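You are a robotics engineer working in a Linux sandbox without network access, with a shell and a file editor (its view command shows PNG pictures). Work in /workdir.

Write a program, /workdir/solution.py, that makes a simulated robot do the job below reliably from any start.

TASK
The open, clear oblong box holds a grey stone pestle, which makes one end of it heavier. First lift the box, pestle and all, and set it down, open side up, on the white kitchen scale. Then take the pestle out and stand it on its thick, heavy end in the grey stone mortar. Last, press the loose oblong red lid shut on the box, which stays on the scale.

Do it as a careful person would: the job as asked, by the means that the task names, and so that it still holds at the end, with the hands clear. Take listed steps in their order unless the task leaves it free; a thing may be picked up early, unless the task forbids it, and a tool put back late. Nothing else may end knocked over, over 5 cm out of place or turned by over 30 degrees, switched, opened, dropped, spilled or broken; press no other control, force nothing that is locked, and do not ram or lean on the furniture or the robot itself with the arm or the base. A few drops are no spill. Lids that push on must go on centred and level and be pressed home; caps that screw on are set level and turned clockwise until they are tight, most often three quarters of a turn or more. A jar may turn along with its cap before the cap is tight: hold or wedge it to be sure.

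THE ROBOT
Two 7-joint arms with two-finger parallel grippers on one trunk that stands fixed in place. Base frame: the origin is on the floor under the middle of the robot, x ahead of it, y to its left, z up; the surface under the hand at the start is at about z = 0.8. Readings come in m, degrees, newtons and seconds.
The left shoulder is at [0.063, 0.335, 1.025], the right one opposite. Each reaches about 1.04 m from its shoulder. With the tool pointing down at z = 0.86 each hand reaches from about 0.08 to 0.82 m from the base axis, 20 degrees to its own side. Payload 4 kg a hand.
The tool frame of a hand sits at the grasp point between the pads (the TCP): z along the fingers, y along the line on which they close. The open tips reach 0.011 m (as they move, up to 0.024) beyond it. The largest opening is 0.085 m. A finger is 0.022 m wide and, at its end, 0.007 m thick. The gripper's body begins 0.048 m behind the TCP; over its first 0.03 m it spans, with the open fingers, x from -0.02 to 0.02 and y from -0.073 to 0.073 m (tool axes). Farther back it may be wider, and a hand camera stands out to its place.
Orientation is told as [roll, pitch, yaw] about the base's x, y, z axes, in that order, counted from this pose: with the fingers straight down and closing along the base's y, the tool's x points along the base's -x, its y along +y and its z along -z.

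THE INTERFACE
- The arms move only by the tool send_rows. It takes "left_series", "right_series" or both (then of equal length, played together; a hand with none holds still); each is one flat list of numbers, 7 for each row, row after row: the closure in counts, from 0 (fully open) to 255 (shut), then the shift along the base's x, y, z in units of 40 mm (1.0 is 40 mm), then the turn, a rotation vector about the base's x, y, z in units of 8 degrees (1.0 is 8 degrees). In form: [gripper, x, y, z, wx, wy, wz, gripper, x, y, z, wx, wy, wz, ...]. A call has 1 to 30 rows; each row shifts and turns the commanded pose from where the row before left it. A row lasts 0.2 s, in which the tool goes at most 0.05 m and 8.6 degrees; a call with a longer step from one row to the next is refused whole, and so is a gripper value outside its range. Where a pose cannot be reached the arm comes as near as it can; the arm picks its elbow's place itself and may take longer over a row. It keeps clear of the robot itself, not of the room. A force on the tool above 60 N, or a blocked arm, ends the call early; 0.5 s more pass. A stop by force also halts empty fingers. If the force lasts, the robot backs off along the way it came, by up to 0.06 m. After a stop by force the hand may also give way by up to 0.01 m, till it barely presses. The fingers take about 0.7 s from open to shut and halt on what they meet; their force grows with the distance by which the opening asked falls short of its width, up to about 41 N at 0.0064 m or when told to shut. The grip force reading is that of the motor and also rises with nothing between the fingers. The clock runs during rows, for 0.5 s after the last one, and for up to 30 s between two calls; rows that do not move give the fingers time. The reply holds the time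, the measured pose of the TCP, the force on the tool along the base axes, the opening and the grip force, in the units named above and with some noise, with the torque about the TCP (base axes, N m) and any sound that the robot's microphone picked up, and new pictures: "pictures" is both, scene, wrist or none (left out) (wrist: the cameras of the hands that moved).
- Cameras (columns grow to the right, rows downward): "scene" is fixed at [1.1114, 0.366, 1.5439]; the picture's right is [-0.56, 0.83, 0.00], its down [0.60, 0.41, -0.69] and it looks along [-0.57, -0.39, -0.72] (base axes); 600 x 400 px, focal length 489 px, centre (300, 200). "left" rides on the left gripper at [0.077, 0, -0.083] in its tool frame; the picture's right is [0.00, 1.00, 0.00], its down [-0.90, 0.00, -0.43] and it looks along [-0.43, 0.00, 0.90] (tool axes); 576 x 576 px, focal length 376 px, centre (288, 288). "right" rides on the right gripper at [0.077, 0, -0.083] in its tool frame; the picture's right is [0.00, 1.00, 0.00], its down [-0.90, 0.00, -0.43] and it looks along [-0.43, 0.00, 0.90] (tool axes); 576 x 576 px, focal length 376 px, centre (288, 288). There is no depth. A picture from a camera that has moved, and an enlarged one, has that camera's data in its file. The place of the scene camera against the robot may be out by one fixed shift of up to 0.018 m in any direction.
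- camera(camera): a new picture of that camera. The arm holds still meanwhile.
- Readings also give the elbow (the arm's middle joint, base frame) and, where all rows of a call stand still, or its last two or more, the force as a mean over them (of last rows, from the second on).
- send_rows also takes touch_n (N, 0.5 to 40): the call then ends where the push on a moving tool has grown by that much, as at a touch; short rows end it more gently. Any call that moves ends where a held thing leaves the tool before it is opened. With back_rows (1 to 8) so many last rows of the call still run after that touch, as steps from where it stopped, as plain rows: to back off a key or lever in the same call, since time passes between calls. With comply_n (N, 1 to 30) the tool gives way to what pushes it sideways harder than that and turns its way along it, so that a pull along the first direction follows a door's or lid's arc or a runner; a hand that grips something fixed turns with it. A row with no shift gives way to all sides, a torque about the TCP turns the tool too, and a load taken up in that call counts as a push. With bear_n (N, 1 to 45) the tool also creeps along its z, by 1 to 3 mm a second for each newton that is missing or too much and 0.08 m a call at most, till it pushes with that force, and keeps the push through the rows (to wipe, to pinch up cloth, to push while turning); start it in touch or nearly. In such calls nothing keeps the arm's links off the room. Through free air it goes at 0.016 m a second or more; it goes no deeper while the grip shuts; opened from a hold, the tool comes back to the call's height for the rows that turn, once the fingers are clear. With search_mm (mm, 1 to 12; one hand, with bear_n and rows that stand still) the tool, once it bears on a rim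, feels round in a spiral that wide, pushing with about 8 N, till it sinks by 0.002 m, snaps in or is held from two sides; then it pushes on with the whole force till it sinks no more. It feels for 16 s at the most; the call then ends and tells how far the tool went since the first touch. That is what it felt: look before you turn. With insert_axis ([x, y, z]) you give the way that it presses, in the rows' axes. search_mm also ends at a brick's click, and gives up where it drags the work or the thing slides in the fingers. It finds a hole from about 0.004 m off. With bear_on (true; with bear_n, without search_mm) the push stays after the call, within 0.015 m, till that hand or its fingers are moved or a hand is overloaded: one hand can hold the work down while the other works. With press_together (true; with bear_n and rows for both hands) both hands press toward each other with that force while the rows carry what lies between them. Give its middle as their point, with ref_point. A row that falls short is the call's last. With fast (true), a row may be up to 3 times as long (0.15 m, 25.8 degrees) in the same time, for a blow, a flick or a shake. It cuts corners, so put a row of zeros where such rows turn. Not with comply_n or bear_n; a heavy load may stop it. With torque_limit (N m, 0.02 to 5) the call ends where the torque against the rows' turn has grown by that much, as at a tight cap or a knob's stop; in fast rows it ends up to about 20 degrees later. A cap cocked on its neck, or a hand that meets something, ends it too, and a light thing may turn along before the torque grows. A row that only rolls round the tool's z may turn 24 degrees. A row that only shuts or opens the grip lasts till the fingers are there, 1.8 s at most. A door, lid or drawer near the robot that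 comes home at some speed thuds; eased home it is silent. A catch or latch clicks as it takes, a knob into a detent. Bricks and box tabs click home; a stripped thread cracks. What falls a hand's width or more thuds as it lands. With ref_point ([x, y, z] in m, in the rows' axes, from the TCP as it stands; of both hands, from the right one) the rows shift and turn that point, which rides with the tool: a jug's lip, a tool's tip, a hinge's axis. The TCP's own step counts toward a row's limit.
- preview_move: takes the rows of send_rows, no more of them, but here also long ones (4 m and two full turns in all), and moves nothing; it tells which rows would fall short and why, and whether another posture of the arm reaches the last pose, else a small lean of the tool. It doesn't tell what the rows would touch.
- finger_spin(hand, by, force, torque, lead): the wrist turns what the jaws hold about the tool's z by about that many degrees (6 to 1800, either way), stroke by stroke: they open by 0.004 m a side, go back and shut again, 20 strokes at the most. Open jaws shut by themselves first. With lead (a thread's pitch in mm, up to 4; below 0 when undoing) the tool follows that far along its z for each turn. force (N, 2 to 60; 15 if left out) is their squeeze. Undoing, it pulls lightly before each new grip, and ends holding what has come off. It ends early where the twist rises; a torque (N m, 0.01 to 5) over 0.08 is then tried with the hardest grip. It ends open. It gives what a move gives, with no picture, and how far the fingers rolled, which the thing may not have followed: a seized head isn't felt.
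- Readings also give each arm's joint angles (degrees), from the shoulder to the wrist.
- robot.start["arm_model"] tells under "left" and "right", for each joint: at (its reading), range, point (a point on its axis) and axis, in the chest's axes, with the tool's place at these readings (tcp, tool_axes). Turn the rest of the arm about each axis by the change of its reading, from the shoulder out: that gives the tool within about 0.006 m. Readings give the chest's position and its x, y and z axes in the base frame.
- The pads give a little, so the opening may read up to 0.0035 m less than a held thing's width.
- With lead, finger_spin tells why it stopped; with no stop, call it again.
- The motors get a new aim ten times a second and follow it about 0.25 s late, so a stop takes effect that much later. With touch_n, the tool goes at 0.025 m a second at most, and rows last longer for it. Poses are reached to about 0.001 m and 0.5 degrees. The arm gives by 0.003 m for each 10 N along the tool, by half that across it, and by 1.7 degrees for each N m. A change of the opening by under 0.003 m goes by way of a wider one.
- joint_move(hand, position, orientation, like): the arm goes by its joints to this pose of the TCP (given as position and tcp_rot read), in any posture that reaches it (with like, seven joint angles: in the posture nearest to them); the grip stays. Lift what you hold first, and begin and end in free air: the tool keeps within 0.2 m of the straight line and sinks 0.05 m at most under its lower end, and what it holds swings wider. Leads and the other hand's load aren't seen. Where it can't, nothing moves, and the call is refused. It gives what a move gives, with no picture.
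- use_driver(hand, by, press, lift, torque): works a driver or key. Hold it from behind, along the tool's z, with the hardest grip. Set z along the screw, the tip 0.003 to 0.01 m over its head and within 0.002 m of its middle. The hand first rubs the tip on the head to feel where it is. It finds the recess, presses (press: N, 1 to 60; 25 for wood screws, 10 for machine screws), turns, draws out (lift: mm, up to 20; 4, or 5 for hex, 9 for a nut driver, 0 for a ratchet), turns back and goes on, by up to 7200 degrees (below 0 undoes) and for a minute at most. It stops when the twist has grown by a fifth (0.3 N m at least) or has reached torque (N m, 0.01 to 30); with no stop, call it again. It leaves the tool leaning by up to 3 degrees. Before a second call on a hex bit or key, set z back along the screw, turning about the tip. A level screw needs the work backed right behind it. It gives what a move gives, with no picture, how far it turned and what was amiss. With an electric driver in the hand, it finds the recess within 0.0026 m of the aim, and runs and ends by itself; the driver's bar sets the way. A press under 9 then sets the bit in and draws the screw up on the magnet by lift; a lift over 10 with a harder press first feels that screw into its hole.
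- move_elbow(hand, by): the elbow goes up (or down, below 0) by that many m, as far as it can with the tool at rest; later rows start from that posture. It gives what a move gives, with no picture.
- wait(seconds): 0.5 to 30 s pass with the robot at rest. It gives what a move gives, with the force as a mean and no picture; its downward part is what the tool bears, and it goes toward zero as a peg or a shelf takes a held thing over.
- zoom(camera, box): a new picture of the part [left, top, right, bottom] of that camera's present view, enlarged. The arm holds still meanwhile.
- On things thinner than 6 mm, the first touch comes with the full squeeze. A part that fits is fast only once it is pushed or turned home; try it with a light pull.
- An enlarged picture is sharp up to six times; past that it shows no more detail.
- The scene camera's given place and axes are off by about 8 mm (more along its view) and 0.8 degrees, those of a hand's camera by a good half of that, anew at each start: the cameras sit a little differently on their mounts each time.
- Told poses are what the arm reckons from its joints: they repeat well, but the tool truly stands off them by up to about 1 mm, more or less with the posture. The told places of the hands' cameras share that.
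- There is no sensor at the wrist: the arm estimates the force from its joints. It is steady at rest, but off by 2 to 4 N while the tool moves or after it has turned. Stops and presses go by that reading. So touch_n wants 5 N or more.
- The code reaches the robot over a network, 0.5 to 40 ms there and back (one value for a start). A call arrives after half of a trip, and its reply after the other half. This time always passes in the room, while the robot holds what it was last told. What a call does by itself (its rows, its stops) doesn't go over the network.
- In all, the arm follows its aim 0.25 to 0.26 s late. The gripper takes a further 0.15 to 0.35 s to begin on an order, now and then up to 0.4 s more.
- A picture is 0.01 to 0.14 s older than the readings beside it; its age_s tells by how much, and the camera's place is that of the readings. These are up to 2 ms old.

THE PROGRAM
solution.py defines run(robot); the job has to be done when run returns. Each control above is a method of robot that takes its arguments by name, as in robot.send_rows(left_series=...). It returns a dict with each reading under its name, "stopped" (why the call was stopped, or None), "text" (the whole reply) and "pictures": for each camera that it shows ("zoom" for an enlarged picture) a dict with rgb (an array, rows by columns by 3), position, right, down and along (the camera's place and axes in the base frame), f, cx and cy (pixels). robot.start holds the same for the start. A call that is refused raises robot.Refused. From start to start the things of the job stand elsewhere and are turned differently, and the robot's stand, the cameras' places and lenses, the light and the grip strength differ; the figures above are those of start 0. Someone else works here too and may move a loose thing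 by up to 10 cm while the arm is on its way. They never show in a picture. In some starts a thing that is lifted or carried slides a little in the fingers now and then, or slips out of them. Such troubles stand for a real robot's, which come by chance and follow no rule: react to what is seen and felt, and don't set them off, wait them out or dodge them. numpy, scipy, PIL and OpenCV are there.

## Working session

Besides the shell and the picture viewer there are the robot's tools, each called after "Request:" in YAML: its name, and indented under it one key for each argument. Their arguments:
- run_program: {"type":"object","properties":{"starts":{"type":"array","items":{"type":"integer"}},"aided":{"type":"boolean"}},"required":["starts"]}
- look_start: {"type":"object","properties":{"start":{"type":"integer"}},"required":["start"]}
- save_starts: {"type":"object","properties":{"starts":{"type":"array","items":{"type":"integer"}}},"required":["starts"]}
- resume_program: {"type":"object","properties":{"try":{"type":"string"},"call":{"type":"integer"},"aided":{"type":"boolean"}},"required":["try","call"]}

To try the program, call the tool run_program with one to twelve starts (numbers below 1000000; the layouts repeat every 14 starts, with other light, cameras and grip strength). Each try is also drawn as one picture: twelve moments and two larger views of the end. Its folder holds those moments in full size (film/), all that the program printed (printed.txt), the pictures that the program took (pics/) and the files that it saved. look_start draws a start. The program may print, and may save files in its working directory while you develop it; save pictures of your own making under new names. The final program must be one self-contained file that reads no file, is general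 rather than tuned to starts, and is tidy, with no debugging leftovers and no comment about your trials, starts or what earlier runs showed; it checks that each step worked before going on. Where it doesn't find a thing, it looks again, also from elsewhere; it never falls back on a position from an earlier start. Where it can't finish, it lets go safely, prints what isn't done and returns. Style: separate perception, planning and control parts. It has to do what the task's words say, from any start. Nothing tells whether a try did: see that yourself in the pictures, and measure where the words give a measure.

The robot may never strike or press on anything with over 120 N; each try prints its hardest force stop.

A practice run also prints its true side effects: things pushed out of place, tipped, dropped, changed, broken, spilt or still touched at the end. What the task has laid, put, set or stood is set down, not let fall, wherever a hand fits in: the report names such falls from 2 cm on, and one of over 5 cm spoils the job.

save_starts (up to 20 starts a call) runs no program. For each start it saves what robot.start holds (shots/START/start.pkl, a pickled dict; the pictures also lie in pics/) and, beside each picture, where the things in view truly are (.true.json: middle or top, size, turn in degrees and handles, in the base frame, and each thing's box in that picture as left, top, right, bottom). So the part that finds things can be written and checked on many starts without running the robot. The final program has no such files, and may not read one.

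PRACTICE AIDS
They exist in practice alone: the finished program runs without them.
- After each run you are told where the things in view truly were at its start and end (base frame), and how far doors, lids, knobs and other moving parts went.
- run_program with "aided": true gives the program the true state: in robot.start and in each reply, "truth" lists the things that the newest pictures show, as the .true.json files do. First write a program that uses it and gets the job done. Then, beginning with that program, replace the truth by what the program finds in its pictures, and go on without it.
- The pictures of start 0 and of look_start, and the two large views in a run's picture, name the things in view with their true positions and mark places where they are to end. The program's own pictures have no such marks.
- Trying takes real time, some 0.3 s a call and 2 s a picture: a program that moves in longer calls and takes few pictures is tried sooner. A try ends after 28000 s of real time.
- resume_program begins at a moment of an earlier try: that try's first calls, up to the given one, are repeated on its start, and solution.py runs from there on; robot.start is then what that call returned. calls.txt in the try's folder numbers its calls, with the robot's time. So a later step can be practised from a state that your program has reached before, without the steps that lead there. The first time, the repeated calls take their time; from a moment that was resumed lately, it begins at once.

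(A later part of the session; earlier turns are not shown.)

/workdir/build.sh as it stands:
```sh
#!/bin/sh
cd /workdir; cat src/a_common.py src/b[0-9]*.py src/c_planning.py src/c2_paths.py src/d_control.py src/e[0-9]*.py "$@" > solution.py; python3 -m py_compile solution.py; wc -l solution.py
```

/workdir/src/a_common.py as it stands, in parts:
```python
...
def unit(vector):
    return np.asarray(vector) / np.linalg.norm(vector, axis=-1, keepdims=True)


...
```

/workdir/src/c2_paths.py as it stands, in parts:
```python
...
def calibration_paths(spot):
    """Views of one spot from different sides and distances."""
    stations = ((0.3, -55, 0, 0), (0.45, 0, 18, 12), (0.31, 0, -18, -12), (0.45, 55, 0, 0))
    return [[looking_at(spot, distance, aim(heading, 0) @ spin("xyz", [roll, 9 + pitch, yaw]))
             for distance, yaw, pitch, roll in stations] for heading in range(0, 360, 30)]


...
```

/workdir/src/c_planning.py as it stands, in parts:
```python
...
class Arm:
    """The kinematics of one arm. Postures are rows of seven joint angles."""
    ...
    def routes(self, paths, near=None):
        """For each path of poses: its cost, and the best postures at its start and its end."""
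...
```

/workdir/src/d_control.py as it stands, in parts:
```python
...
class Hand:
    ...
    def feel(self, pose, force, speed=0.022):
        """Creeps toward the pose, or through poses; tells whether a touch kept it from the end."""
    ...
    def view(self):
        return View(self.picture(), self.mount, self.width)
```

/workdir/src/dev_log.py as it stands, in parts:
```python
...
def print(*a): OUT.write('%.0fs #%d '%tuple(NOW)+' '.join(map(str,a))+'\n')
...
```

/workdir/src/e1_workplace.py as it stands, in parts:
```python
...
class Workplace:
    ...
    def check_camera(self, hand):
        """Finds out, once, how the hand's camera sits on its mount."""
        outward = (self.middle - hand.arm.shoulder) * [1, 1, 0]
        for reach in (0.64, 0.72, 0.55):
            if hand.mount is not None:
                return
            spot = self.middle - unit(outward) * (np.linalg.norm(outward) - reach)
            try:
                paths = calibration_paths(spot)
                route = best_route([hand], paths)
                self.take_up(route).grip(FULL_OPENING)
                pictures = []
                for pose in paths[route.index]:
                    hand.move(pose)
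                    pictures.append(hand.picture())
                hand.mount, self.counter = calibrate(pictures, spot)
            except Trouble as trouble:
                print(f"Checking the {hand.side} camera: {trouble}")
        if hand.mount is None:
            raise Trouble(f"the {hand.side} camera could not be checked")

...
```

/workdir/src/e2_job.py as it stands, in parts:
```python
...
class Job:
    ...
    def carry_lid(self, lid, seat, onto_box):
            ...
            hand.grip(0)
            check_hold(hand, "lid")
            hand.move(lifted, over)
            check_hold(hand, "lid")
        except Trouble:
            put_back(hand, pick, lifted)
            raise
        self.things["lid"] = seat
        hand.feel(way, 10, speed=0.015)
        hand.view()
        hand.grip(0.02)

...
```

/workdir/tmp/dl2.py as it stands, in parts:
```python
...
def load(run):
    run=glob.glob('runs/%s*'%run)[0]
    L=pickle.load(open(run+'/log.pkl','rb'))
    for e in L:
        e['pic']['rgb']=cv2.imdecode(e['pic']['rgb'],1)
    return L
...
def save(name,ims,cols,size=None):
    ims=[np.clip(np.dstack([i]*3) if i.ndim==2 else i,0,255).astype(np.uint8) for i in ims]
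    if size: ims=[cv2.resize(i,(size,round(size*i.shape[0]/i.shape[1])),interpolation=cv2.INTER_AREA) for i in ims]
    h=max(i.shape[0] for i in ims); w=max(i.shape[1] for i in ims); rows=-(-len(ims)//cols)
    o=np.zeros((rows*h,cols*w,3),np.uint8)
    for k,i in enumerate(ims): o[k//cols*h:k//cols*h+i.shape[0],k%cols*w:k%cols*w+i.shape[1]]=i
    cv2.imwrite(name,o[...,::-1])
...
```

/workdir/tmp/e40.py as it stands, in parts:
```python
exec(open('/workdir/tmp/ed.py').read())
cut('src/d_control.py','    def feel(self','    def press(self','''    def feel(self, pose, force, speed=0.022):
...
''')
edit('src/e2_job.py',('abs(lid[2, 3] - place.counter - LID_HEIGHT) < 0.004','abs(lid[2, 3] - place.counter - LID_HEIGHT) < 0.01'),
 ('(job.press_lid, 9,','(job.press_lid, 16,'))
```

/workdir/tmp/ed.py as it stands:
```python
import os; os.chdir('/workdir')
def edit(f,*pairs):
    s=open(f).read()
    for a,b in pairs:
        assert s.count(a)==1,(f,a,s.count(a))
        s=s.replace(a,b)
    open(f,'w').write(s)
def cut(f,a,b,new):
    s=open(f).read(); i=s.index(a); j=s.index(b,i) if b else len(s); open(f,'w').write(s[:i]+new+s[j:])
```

View /workdir/runs/040_start214/film.png

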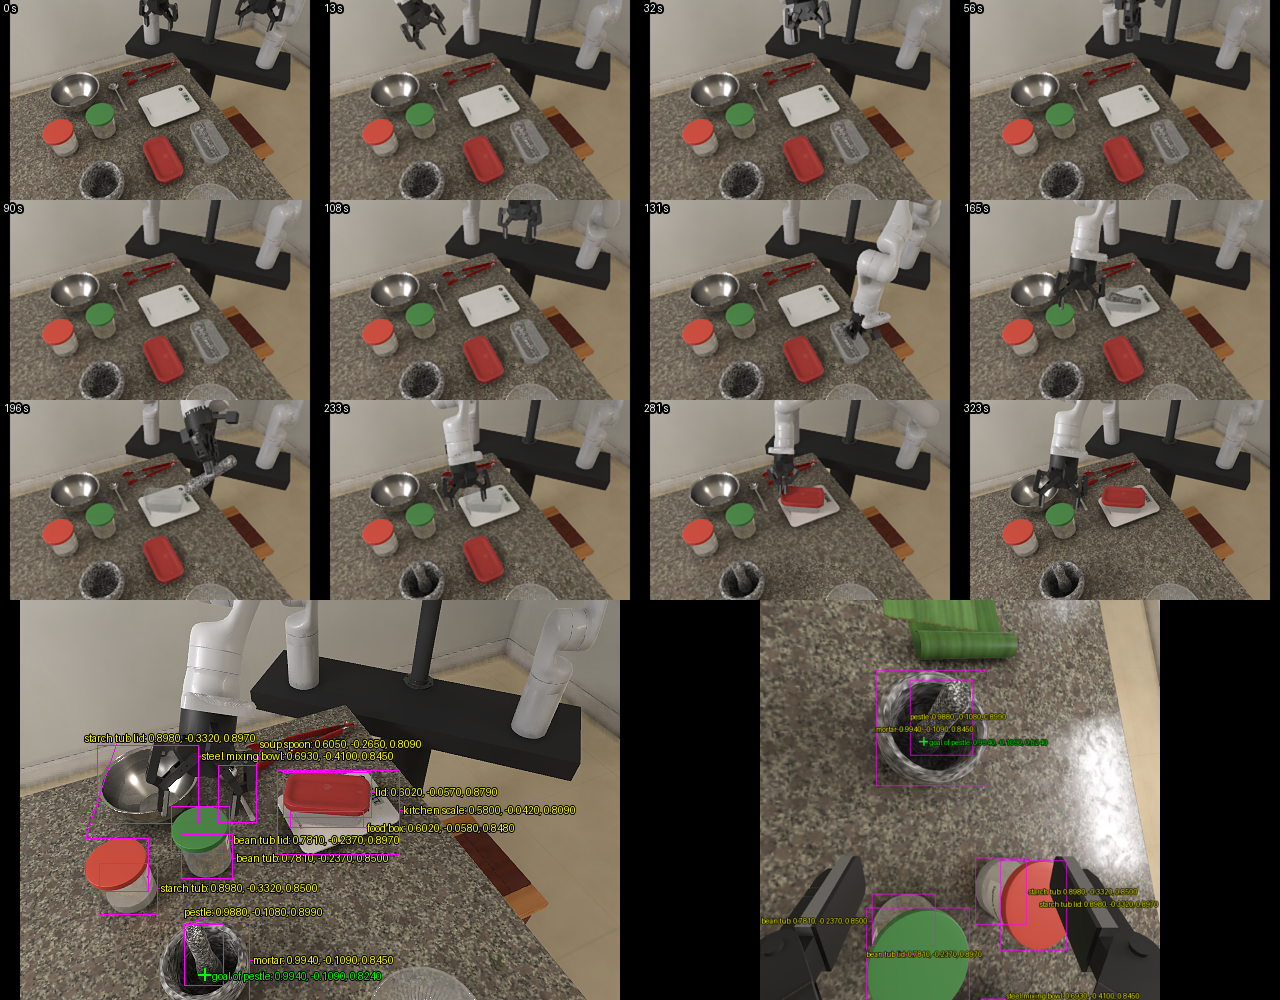

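```bash
cd /workdir && for d in runs/034* runs/035* runs/036* runs/037* runs/038*; do echo == $d; cut -c1-150 $d/printed.txt | head -32; done; cat src/dev_t.py src/dev_model.py; tail -28 runs/040_start214/out.txt | cut -c1-150
```

```text
== runs/034_start206
[([0.509, 0.002, 0.877], 138.0, 0), ([0.509, 0.002, 0.848], -42.0, 0)] 0.0851
[([0.509, 0.002, 0.907], 138.0, 0), ([0.509, 0.002, 0.878], -42.0, 0)] 0.012
== runs/035_start206
[ 5.088e-01 -9.000e-04  9.069e-01] [([0.508, 0.003, 0.879], [0.87, 0.887], 138.0, 0), ([0.508, 0.003, 0.848], [0.818, 0.879], -43.0, 0)]
5 [ 0.509  -0.001   0.9068] [-0.3 -0.2  4.9] [] None [([0.509, 0.003, 0.878], [0.87, 0.887], 138.0, 0), ([0.508, 0.003, 0.848], [0.818, 0.879], -43.0,
10 [ 5.094e-01 -9.000e-04  9.064e-01] [-0.5  0.7 10.7] [] None [([0.509, 0.002, 0.878], [0.87, 0.887], 138.0, 0), ([0.509, 0.003, 0.848], [0.818, 0.87
15 [ 0.5096 -0.001   0.9054] [-1.4  3.2 13.9] [] None [([0.509, 0.002, 0.877], [0.869, 0.886], 138.0, 0), ([0.509, 0.002, 0.848], [0.818, 0.879], -42.
20 [ 0.5098 -0.0013  0.9053] [-3.3  2.9 19.8] [] None [([0.509, 0.002, 0.877], [0.869, 0.886], 138.0, 0), ([0.509, 0.002, 0.848], [0.818, 0.879], -42.
25 [ 0.5102 -0.0017  0.9051] [-3.7  3.5 25.4] [] None [([0.51, 0.002, 0.877], [0.869, 0.886], 138.0, 0), ([0.51, 0.002, 0.848], [0.818, 0.879], -42.0,
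30 [ 0.5106 -0.0022  0.905 ] [-3.5  3.9 30.4] [] None [([0.51, 0.001, 0.877], [0.869, 0.886], 138.0, 0), ([0.51, 0.001, 0.848], [0.818, 0.879], -42.0,
35 [ 0.5111 -0.0028  0.9049] [-6.7  3.6 34.5] [] None [([0.511, 0.001, 0.877], [0.869, 0.886], 138.0, 0), ([0.511, 0.001, 0.848], [0.818, 0.878], -42.
40 [ 0.5117 -0.0033  0.9051] [-5.5  3.8 39. ] [] None [([0.511, 0.0, 0.877], [0.869, 0.886], 138.0, 0), ([0.511, 0.0, 0.848], [0.818, 0.878], -42.0, 0
45 [ 0.5123 -0.0036  0.9048] [-6.6  5.3 45.3] [] None [([0.512, 0.0, 0.877], [0.869, 0.886], 138.0, 0), ([0.512, 0.0, 0.848], [0.818, 0.878], -42.0, 0
45 [ 0.5128 -0.0039  0.9049] [-4.9  3.8 44.3] [] None [([0.513, -0.001, 0.877], [0.869, 0.886], 138.0, 0), ([0.513, -0.001, 0.848], [0.818, 0.878], -4
5 [ 0.5101 -0.0016  0.9054] [-0.2 -1.   6.6] [] None [([0.509, 0.002, 0.877], [0.869, 0.886], 137.0, 0), ([0.509, 0.002, 0.848], [0.818, 0.879], -43.0
['stopped', 'text', 'time', 'chest position', 'chest axes', 'truth', 'pictures']
[([0.509, 0.002, 0.877], [0.869, 0.886], 137.0, 0), ([0.509, 0.002, 0.848], [0.818, 0.879], -43.0, 0)]
== runs/036_start99
[ 0.5553 -0.0161  0.9181] [([0.555, -0.016, 0.879], [0.87, 0.887], -104.0), ([0.555, -0.016, 0.848], [0.818, 0.879], -104.0)]
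3 [ 0.555  -0.0161  0.9067] [-0.1  0.1  3.6] [] None [([0.555, -0.016, 0.879], [0.87, 0.887], -104.0), ([0.555, -0.016, 0.848], [0.818, 0.879], -104.0
6 [ 0.5551 -0.0161  0.9066] [-0.8  0.2  6.3] [] None [([0.555, -0.016, 0.879], [0.87, 0.887], -104.0), ([0.555, -0.016, 0.848], [0.818, 0.879], -104.0
9 [ 0.5552 -0.0162  0.9066] [-1.2  0.7  8.7] [] None [([0.555, -0.017, 0.879], [0.87, 0.887], -104.0), ([0.556, -0.016, 0.848], [0.818, 0.879], -104.0
12 [ 0.5553 -0.0164  0.9065] [-0.5  0.6 12.4] [] None [([0.556, -0.017, 0.879], [0.87, 0.887], -104.0), ([0.556, -0.016, 0.848], [0.818, 0.879], -104.
15 [ 0.5553 -0.0164  0.9064] [-0.8 -0.2 15. ] [] None [([0.556, -0.017, 0.878], [0.87, 0.887], -104.0), ([0.556, -0.016, 0.848], [0.818, 0.879], -104.
20 [ 0.5557 -0.0166  0.9062] [-2.3  1.2 20.2] [] None [([0.556, -0.017, 0.878], [0.87, 0.887], -104.0), ([0.556, -0.017, 0.848], [0.818, 0.879], -104.
30 [ 0.5562 -0.017   0.906 ] [-5.3  3.1 30.1] [] None [([0.556, -0.017, 0.878], [0.87, 0.887], -104.0), ([0.557, -0.017, 0.848], [0.818, 0.878], -104.
45 [ 0.5568 -0.0175  0.906 ] [-8.6  5.8 45.4] [] None [([0.557, -0.018, 0.878], [0.87, 0.887], -104.0), ([0.558, -0.018, 0.848], [0.818, 0.878], -104.
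5 [ 0.5559 -0.0167  0.9066] [ 0.4 -1.1  5.1] [] None [([0.556, -0.017, 0.879], [0.87, 0.887], -104.0), ([0.556, -0.017, 0.848], [0.818, 0.879], -104.0
[([0.556, -0.017, 0.879], [0.87, 0.887], -104.0), ([0.556, -0.017, 0.848], [0.818, 0.879], -104.0)]
== runs/037_start99
(0, 0) 25 [6.8 6.3 6.7] [([0.555, -0.017, 0.879], -104.0), ([0.556, -0.016, 0.848], -104.0)]
(55, 0) 30 [6.7 6.2 6.7] [([0.556, -0.017, 0.879], -104.0), ([0.556, -0.017, 0.848], -104.0)]
(-55, 0) 30 [6.6 6.  6.7] [([0.557, -0.018, 0.879], -104.0), ([0.557, -0.017, 0.848], -104.0)]
(0, 25) 30 [6.7 6.2 6.7] [([0.558, -0.018, 0.879], -104.0), ([0.559, -0.018, 0.848], -104.0)]
(0, -25) 30 [10.6 10.5 10.8] [([0.559, -0.019, 0.879], -104.0), ([0.559, -0.019, 0.848], -104.0)]
(48, 20) 30 [6.6 6.  6.7] [([0.56, -0.02, 0.879], -104.0), ([0.56, -0.02, 0.848], -104.0)]
(-48, 20) 30 [6.8 5.9 6.7] [([0.561, -0.021, 0.879], -104.0), ([0.561, -0.021, 0.848], -104.0)]
(-48, -20) 30 [10.8 10.3 10.6] [([0.562, -0.021, 0.879], -104.0), ([0.562, -0.02, 0.848], -103.0)]
(48, -20) 30 [10.5 10.1 10.5] [([0.563, -0.022, 0.879], -104.0), ([0.564, -0.021, 0.848], -104.0)]
(0, 0) 25 [6.7 6.4 6.7] [([0.565, -0.023, 0.879], -104.0), ([0.565, -0.023, 0.848], -104.0)]
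(0, 0) 25 [6.7 6.2 6.6] [([0.566, -0.024, 0.879], -104.0), ([0.566, -0.024, 0.848], -103.0)]
== runs/038_start99
 [([0.555, -0.016, 0.879], -104.0, 0), ([0.555, -0.016, 0.848], -104.0, 0)] 0.0
pulled [([0.555, -0.016, 0.883], -104.0, 0), ([0.555, -0.016, 0.852], -104.0, 0)] 0.012
released [([0.554, -0.02, 0.879], -104.0, 0), ([0.554, -0.02, 0.848], -104.0, 0)] 0.0221
(4, 7, 4) [7.1 7.  7.1] [([0.554, -0.02, 0.879], -104.0, 0), ([0.555, -0.02, 0.848], -104.0, 0)] 0.0
pulled [([0.556, -0.016, 0.883], -104.0, 0), ([0.556, -0.016, 0.853], -103.0, 0)] 0.012
released [([0.556, -0.017, 0.879], -104.0, 0), ([0.556, -0.016, 0.848], -103.0, 0)] 0.0221
(4, 10, 4) [6.6 6.4 6.6] [([0.556, -0.017, 0.879], -104.0, 0), ([0.557, -0.017, 0.848], -103.0, 0)] 0.0
pulled [([0.556, -0.017, 0.883], -104.0, 0), ([0.556, -0.017, 0.853], -104.0, 0)] 0.012
released [([0.556, -0.017, 0.879], -104.0, 0), ([0.556, -0.017, 0.848], -104.0, 0)] 0.0221
(4, 14, 4) [6.7 6.4 6.7] [([0.556, -0.017, 0.879], -104.0, 0), ([0.557, -0.017, 0.848], -104.0, 0)] 0.0
pulled [([0.556, -0.016, 0.883], -104.0, 0), ([0.556, -0.016, 0.852], -104.0, 0)] 0.012
released [([0.556, -0.017, 0.879], -104.0, 0), ([0.556, -0.016, 0.848], -104.0, 0)] 0.0221
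(4, 30, 4) [6.8 6.2 6.7] [([0.556, -0.017, 0.879], -104.0, 0), ([0.557, -0.017, 0.848], -104.0, 0)] 0.0
pulled [([0.558, -0.017, 0.883], -104.0, 0), ([0.558, -0.016, 0.852], -104.0, 0)] 0.012
released [([0.558, -0.017, 0.879], -104.0, 0), ([0.558, -0.017, 0.848], -104.0, 0)] 0.0221
class R:
    def __init__(s,r): s.r=r; s.start={**r.start,**MODEL}; s.Refused=r.Refused
    def __getattr__(s,n): return getattr(s.r,n)
def run(robot):
    np.set_printoptions(precision=4,suppress=True)
    link=Link(R(robot)); hand=Hand(link,'left'); hand.closure=255
    def truth(say=''):
        t={x['name']:x for x in link.call('camera',camera='left')['truth']}
        print(say,[(t[n]['centre'],t[n]['yaw'],t[n]['tilt']) for n in ('lid','food box')],hand.width); return t['lid']
    l=truth(); lid=shift(*l['centre'])@spin('z',l['yaw'])@shift(z=0.0088)
    c=hand.pose.copy()
    p=min([lid@spin('z',e)@lid_grip(h,0) for e in (0,180) for h in (90,270)],key=lambda p:apart(p,c)[1])
    def pull():
        hand.move(raised(hand.aimed,0.02)); hand.grip(0.024); hand.move(raised(p,0.02)); hand.feel(raised(p,-0.001),6); hand.grip(0)
        hand.move(raised(p,0.005),speed=0.02); truth('pulled'); hand.move(p,speed=0.02); hand.grip(0.022); hand.move(raised(p,0.02)); truth('released'); hand.grip(0)
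    def press(fs):
        q=c.copy(); q[2,3]=0.909; hand.move(raised(q,0.015),q,speed=0.08); z=[]
        for g in fs:
            hand.send([[255,0,0,0,0,0,0]]*8,bear_n=g); z.append(hand.pose[2,3])
        hand.follow([raised(hand.aimed,0.012)],0.05); hand.aimed=hand.pose
        truth(f'{fs} {np.array(z)*1e3-900}')
    pull(); press((4,7,4)); pull(); press((4,10,4)); pull(); press((4,14,4)); pull(); press((4,30,4)); pull()

MODEL={'arm_model': {'left': {'at': [28.89, 28.11, 58.75, 81.82, -23.93, 83.34, -150.38], 'range': [[-175.0, 175.0], [-126.0, 126.0], [-175.0, 175.0], [2.0, 145.0], [-175.0, 175.0], [-117.0, 117.0], [-175.0, 175.0]], 'point': [[0.06, 0.33, -0.1284], [0.0626, 0.3347, 0.0], [0.1525, 0.2924, 0.1856], [0.2419, 0.2393, 0.3686], [0.4246, 0.3361, 0.3417], [0.5162, 0.3878, 0.3294], [0.5162, 0.3877, 0.1619]], 'axis': [[0.0, 0.0, -1.0], [0.4832, 0.8755, 0.0], [0.4125, -0.2277, 0.882], [-0.4096, 0.8185, 0.4028], [0.8641, 0.4897, -0.1165], [-0.4931, 0.87, 0.0], [-0.0004, -0.0002, -1.0]], 'slides': [False, False, False, False, False, False, False], 'tcp': [0.5161, 0.3876, 0.0199], 'tool_axes': [[-1.0, 0.0013, 0.0004], [0.0013, 1.0, -0.0002], [-0.0004, -0.0002, -1.0]]}, 'right': {'at': [19.1, 21.97, -18.54, 78.54, 6.81, 80.53, 142.48], 'range': [[-175.0, 175.0], [-126.0, 126.0], [-175.0, 175.0], [2.0, 145.0], [-175.0, 175.0], [-117.0, 117.0], [-175.0, 175.0]], 'point': [[0.06, -0.33, -0.1284], [0.0618, -0.3351, 0.0], [0.1382, -0.3154, 0.1951], [0.2088, -0.2845, 0.391], [0.3682, -0.1542, 0.3577], [0.451, -0.0904, 0.3404], [0.4508, -0.0899, 0.173]], 'axis': [[0.0, 0.0, 1.0], [-0.3272, 0.9449, 0.0], [-0.3535, -0.1224, -0.9274], [-0.589, 0.7994, 0.119], [-0.7825, -0.6008, 0.1633], [-0.6088, 0.7934, 0.0019], [0.0001, -0.0023, 1.0]], 'slides': [False, False, False, False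, False, False, False], 'tcp': [0.4508, -0.0895, 0.0309], 'tool_axes': [[-1.0, 0.0003, 0.0001], [0.0003, 1.0, 0.0023], [-0.0001, 0.0023, -1.0]]}}, 'chest position': [-0.0, -0.0, 1.0248], 'chest axes': [[1.0, 0.0002, 0.0], [-0.0002, 1.0, 0.0], [0.0, 0.0, 1.0]]}
258s #149 recheck box [ 0.5973 -0.0562  0.8783] yaw 105.0 tilt 0.0  err [ 0.3  1.8 -0.2] -0.0 true tilt 0
266s #153 follow lid [0.8284 0.0217 0.8266] yaw -135.0 tilt 0.0  err [ 1.4  0.7 -0.2] 0.0 true tilt 0
270s #155   feel 6 False [-0.  -0.3  1.5] F [0.6 0.1 3.7]
271s #156   shut 0.012
281s #158   feel 10 False [-0.1 -0.3 -0.3] F [ 1.2 -0.5  0. ]
283s #161    truth lid [0.602, -0.057, 0.879] -75.0 0 box [0.602, -0.057, 0.848] -75.0 0
283s #161 STEP lid_onto_box False
283s #161 STEP press_lid False
283s #161   route right 3/80 cost 0.45 (0.5s)
283s #161   route left 7/8 cost 0.65 (0.0s)
295s #169 see lid [ 0.6034 -0.0565  0.8873] yaw 104.6 tilt 0.5  err [ 1.4  0.5 -0.5] -0.4 true tilt 0  (0.3s)
295s #169 STEP lid_onto_box True
295s #169   route right 5/8 cost 0.24 (0.1s)
300s #171   shut 0.0
303s #173    stop send_rows row 6 (right hand): the force on the tool changed by as much as was asked; the commanded 
303s #173   feel 6 True [ 0.1 -0.5  6.2] F [ 0.9 -0.7  2.5]
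307s #175   lag follow right [ -0.  -0. -30.] [ 0. -0.  0.] at [ 0.6035 -0.057   0.9671] q [25.9 45.8 -1.6 57.2  1.4 76.9 17.7] want 
307s #175   press [39.6854  0.0022]
307s #175 STEP press_lid False
307s #175   route right 3/80 cost 0.07 (0.7s)
316s #183 see lid [ 0.604  -0.0567  0.8874] yaw 104.6 tilt 0.3  err [ 2.   0.3 -0.4] -0.4 true tilt 0  (0.1s)
316s #183 STEP lid_onto_box True
316s #183 STEP press_lid True
316s #183   route right 43/80 cost 0.28 (0.4s)
323s #189 see mortar [ 0.9962 -0.108   0.8896] yaw 0.0 tilt 0.0  err [ 2.2  1.  -0.4] 0.0 true tilt 0  (0.1s)
323s #189 see pestle [ 0.9911 -0.1073  0.8984] yaw -29.7 tilt 89.1  err [ 3.1  0.7 -0.6] -23.7 true tilt 93  (0.8s)
323s #189 STEP pestle_into_mortar True
323s #189 The job is done.
```

```bash
cd /workdir && ls shots | tr '\n' ' '; cat > tmp/r1.py <<'E'
exec(open('tmp/dl2.py').read())
import json
for d in sorted(glob.glob('shots/*'),key=lambda s:int(s.split('/')[1])):
    st=pickle.load(open(d+'/start.pkl','rb'))
    tr=json.load(open(glob.glob(d+'/pics/*scene*.true.json')[0]))
    tr=tr if isinstance(tr,list) else tr.get('things',tr)
    lid=[t for t in tr if t['name']=='lid']
    if not lid: print(d,'no lid'); continue
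    middle=np.r_[lid[0]['centre'][:2],0.8]
    out=''
    for side in ('left','right'):
        arm=Arm(st,side); outward=(middle-arm.shoulder)*[1,1,0]
        out+=f' {side} {arm.shoulder.round(2)} '
        for reach in (0.64,0.72,0.55):
            spot=middle-unit(outward)*(np.linalg.norm(outward)-reach)
            c=arm.routes(calibration_paths(spot))[0]; out+=f'{c.min():.2f}({np.isfinite(c).sum()}) '
    print(d,middle[:2],out)
E
python3 tmp/r1.py
```

```text
0 1 10 11 12 13 14 15 16 17 18 19 2 3 4 5 6 7 8 9 shots/0 [0.757 0.092]  left [0.06 0.33 1.02] 3.79(1) inf(0) 0.26(3)  right [ 0.06 -0.34  1.02] 0.97(1) inf(0) 0.15(3) 
shots/1 [0.792 0.057]  left [0.06 0.33 1.02] 2.29(1) inf(0) 0.23(3)  right [ 0.06 -0.34  1.02] 0.76(1) inf(0) 0.13(2) 
shots/2 no lid
shots/3 no lid
shots/4 no lid
shots/5 no lid
shots/6 no lid
shots/7 no lid
shots/8 no lid
shots/9 no lid
shots/10 [0.757 0.092]  left [0.06 0.34 1.02] 3.11(1) inf(0) 0.24(3)  right [ 0.06 -0.34  1.02] 0.97(1) inf(0) 0.15(3) 
shots/11 [0.57 0.6 ]  left [0.06 0.34 1.02] 0.91(1) inf(0) 0.14(2)  right [ 0.06 -0.33  1.02] 0.96(1) inf(0) 0.15(3) 
shots/12 [0.757 0.092]  left [0.06 0.33 1.02] inf(0) inf(0) 0.27(3)  right [ 0.06 -0.34  1.02] 0.93(1) inf(0) 0.14(3) 
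shots/13 [0.52 0.65]  left [0.06 0.33 1.02] 1.42(1) inf(0) 0.20(3)  right [ 0.06 -0.33  1.02] 1.38(1) inf(0) 0.19(3) 
shots/14 no lid
shots/15 no lid
shots/16 [0.757 0.092]  left [0.06 0.33 1.02] inf(0) inf(0) 0.27(3)  right [ 0.06 -0.34  1.02] 0.91(1) inf(0) 0.14(3) 
shots/17 no lid
shots/18 [0.827 0.021]  left [0.06 0.34 1.02] 2.11(1) inf(0) 0.22(3)  right [ 0.06 -0.34  1.02] 0.66(1) inf(0) 0.11(3) 
shots/19 [0.757 0.092]  left [0.06 0.33 1.02] 2.66(2) inf(0) 0.23(3)  right [ 0.06 -0.34  1.02] 0.96(1) inf(0) 0.15(3) 
```

```bash
cd /workdir && sed -i 's/for reach in (0.64,0.72,0.55)/for reach in (0.62,0.6,0.58,0.52,0.46)/' tmp/r1.py && python3 tmp/r1.py | grep -v 'no lid' | cut -c1-200; cat > tmp/c4.py <<'E'
exec(open('tmp/dl2.py').read())
ims=[]
for run in ('040_start215','039_start209'):
    L=load(run)
    for side in ('left','right'):
        ims+=[e['pic']['rgb'] for e in L if e['side']==side and e['mount'] is None][:4]
save('tmp/c4.png',ims,4,300)
E
python3 tmp/c4.py
```

```text
shots/0 [0.757 0.092]  left [0.06 0.33 1.02] 1.34(2) 0.73(2) 0.47(2) 0.16(4) 0.08(5)  right [ 0.06 -0.34  1.02] 0.60(1) 0.40(1) 0.26(2) 0.10(4) 0.07(5) 
shots/1 [0.792 0.057]  left [0.06 0.33 1.02] 0.96(2) 0.59(2) 0.38(3) 0.14(4) 0.07(5)  right [ 0.06 -0.34  1.02] 0.49(1) 0.32(2) 0.21(2) 0.08(4) 0.06(5) 
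shots/10 [0.757 0.092]  left [0.06 0.34 1.02] 1.18(2) 0.68(2) 0.44(2) 0.15(4) 0.08(5)  right [ 0.06 -0.34  1.02] 0.60(1) 0.39(1) 0.26(2) 0.09(4) 0.07(5) 
shots/11 [0.57 0.6 ]  left [0.06 0.34 1.02] 0.57(1) 0.37(1) 0.24(2) 0.09(4) 0.06(5)  right [ 0.06 -0.33  1.02] 0.60(1) 0.39(1) 0.26(2) 0.09(4) 0.07(5) 
shots/12 [0.757 0.092]  left [0.06 0.33 1.02] 1.63(2) 0.81(2) 0.52(2) 0.17(4) 0.08(4)  right [ 0.06 -0.34  1.02] 0.58(1) 0.39(1) 0.25(2) 0.09(4) 0.07(5) 
shots/13 [0.52 0.65]  left [0.06 0.33 1.02] 0.72(1) 0.48(1) 0.33(3) 0.12(4) 0.05(5)  right [ 0.06 -0.33  1.02] 0.72(1) 0.47(1) 0.32(3) 0.12(4) 0.05(5) 
shots/16 [0.757 0.092]  left [0.06 0.33 1.02] 1.60(2) 0.80(2) 0.51(2) 0.17(4) 0.08(4)  right [ 0.06 -0.34  1.02] 0.57(1) 0.38(1) 0.25(2) 0.09(4) 0.07(5) 
shots/18 [0.827 0.021]  left [0.06 0.34 1.02] 0.90(1) 0.56(2) 0.37(3) 0.14(4) 0.06(5)  right [ 0.06 -0.34  1.02] 0.41(1) 0.27(2) 0.18(2) 0.08(3) 0.11(5) 
shots/19 [0.757 0.092]  left [0.06 0.33 1.02] 1.07(2) 0.63(2) 0.41(2) 0.15(4) 0.07(5)  right [ 0.06 -0.34  1.02] 0.60(1) 0.39(1) 0.26(2) 0.09(4) 0.07(5) 
```

View /workdir/tmp/c4.png

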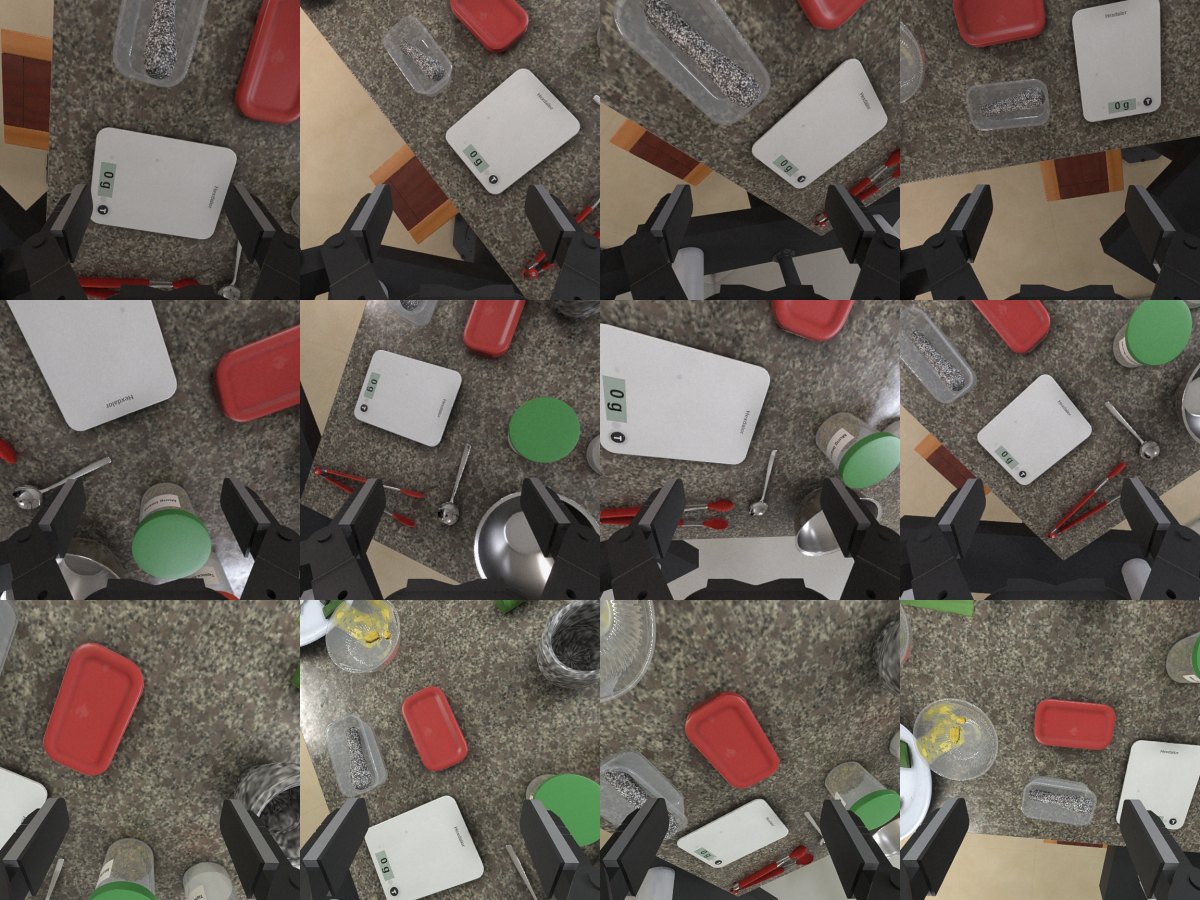

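```bash
cd /workdir && cat > tmp/e41.py <<'E'
exec(open('/workdir/tmp/ed.py').read())
edit('src/e1_workplace.py',('for reach in (0.64, 0.72, 0.55):','for reach in (0.62, 0.56, 0.5):'))
edit('src/e2_job.py',('        hand.feel(way, 10, speed=0.015)\n        hand.view()\n','        hand.feel(way, 10, speed=0.015)\n'))
E
python3 tmp/e41.py; ./build.sh; awk 'length>100{print FILENAME":"FNR": "length": "$0}' src/a_common.py src/b*.py src/c*.py src/d_control.py src/e*.py
cat > tmp/unused.py <<'E'
import ast,re,sys
s=open('/workdir/solution.py').read(); t=ast.parse(s)
names=set()
for n in ast.walk(t):
    if isinstance(n,(ast.FunctionDef,ast.ClassDef)): names.add(n.name)
    if isinstance(n,ast.Name) and isinstance(n.ctx,ast.Store): names.add(n.id)
    if isinstance(n,ast.arg): names.add(n.arg)
    if isinstance(n,ast.Attribute) and isinstance(n.ctx,ast.Store): names.add(n.attr)
    if isinstance(n,ast.alias): names.add(n.asname or n.name)
loads={n.id for n in ast.walk(t) if isinstance(n,ast.Name) and isinstance(n.ctx,ast.Load)}|{n.attr for n in ast.walk(t) if isinstance(n,ast.Attribute) and isinstance(n.ctx,ast.Load)}
print('unused',sorted(names-loads))
import builtins
print('undefined',sorted({n.id for n in ast.walk(t) if isinstance(n,ast.Name) and isinstance(n.ctx,ast.Load)}-names-set(dir(builtins))-{h.name for h in ast.walk(t) if isinstance(h,ast.ExceptHandler)}))
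for f in ast.walk(t):
    if isinstance(f,ast.FunctionDef):
        st={n.id for n in ast.walk(f) if isinstance(n,ast.Name) and isinstance(n.ctx,ast.Store)}|{a.arg for a in f.args.args}
        ld={n.id for n in ast.walk(f) if isinstance(n,ast.Name) and isinstance(n.ctx,ast.Load)}
        if st-ld-{'_','self'}: print(f.name,st-ld-{'_','self'})
        if not ast.get_docstring(f) and f.end_lineno-f.lineno>6: print('nodoc',f.name)
E
python3 tmp/unused.py
```

```text
1532 solution.py
src/a_common.py:88: 105:     pose[..., :3, :3] = Rotation.from_rotvec(share * turn, degrees=True).as_matrix() @ start[..., :3, :3]
src/b1_views.py:19: 102:         across, down = (columns - picture["cx"]) / picture["f"], (rows - picture["cy"]) / picture["f"]
src/b1_views.py:105: 102:     spread = np.r_[0.02, 0.004, 0.004, 0.007, [0.008] * 3, ([0.0005] * 3 + [0.0015] * 3) * len(views)]
src/b1_views.py:143: 101:         return np.r_[np.arcsinh((second.project(points) - in_second).ravel() / 0.3), values / spread]
src/b3_outlines.py:65: 102:             centre, sides, angle = cv2.minAreaRect(np.float32(view.at_height(outline, height)[:, :2]))
src/b3_outlines.py:114: 102:             ends = [view.sample(white, apply(patch[0] @ spin("z", turn), strip)) for turn in (0, 180)]
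src/b4_rim.py:62: 101:         support = sum(np.interp(moves @ lever, offsets, row) for lever, row in zip(levers, evidence))
src/b4_rim.py:74: 102:     agreement, pose = max((fit_rim(views, guess, scale) for guess in guesses), key=lambda fit: fit[0])
src/c2_paths.py:63: 110:                 costs.append(abs(lean - slant) / 30 + 20 * apart(pose, looking_at(target, distance, pose))[0])
src/c2_paths.py:163: 103:     for lean, heading, end, turn in product((0, -10, 10, -20, 20, -30), (90, 270), (0, 180), (0, 180)):
src/c2_paths.py:182: 111:     sides = [(spin("z", turn), half) for turn, half in ((0, 0.0856), (90, 0.049), (180, 0.0856), (270, 0.049))]
src/c2_paths.py:208: 102:     return pestle[2, 0] < -0.97 and np.linalg.norm(foot[:2]) < 0.035 and foot[2] < 0.03 - MORTAR_DEPTH
src/c2_paths.py:212: 117:     return tilt(lid) < 3.5 and level_gap(lid, box) < 0.03 and abs(lid[2, 3] - box[2, 3] - LID_ON_RIM + 0.001) < 0.004
src/c_planning.py:13: 102: HAND_BALLS = np.array([[0, 0.05, -0.065, 0.022], [0, -0.05, -0.065, 0.022], [0.077, 0, -0.095, 0.025]]
src/c_planning.py:106: 101:         cost += np.where(reach < FULL_REACH, (np.maximum(0, reach - EASY_REACH) / 0.09) ** 3, np.inf)
src/e1_workplace.py:123: 104:         for spot in [centre] + [apply(shift(*centre) @ spin("z", turn), [0.2, 0, 0]) for turn in turns]:
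src/e1_workplace.py:141: 105:             pose = self.recognise(name, self.look(hint[:3, 3], 0.31, 35 if steep else slant), hint, 0.11)
src/e2_job.py:59: 103:         paths = [box_path(box, spot, box_grip(box, load, flip), place.floor) for spot, flip in options]
src/e2_job.py:60: 106:         route = best_route(place.hands, paths, laden * costs + crowding(paths, place.obstacles("mortar")))
src/e2_job.py:102: 102:         route = best_route(place.hands, picks, crowding(picks, obstacles), then=(stands, stand_costs))
unused ['_', '__init__', 'run']
undefined []
nodoc run
nodoc __init__
nodoc gaps
nodoc __init__
nodoc hop
nodoc __init__
nodoc recognise
nodoc box_onto_scale
nodoc carry_box
nodoc pestle_into_mortar
nodoc lid_onto_box
nodoc carry_lid
nodoc nudge
nodoc press_lid
```

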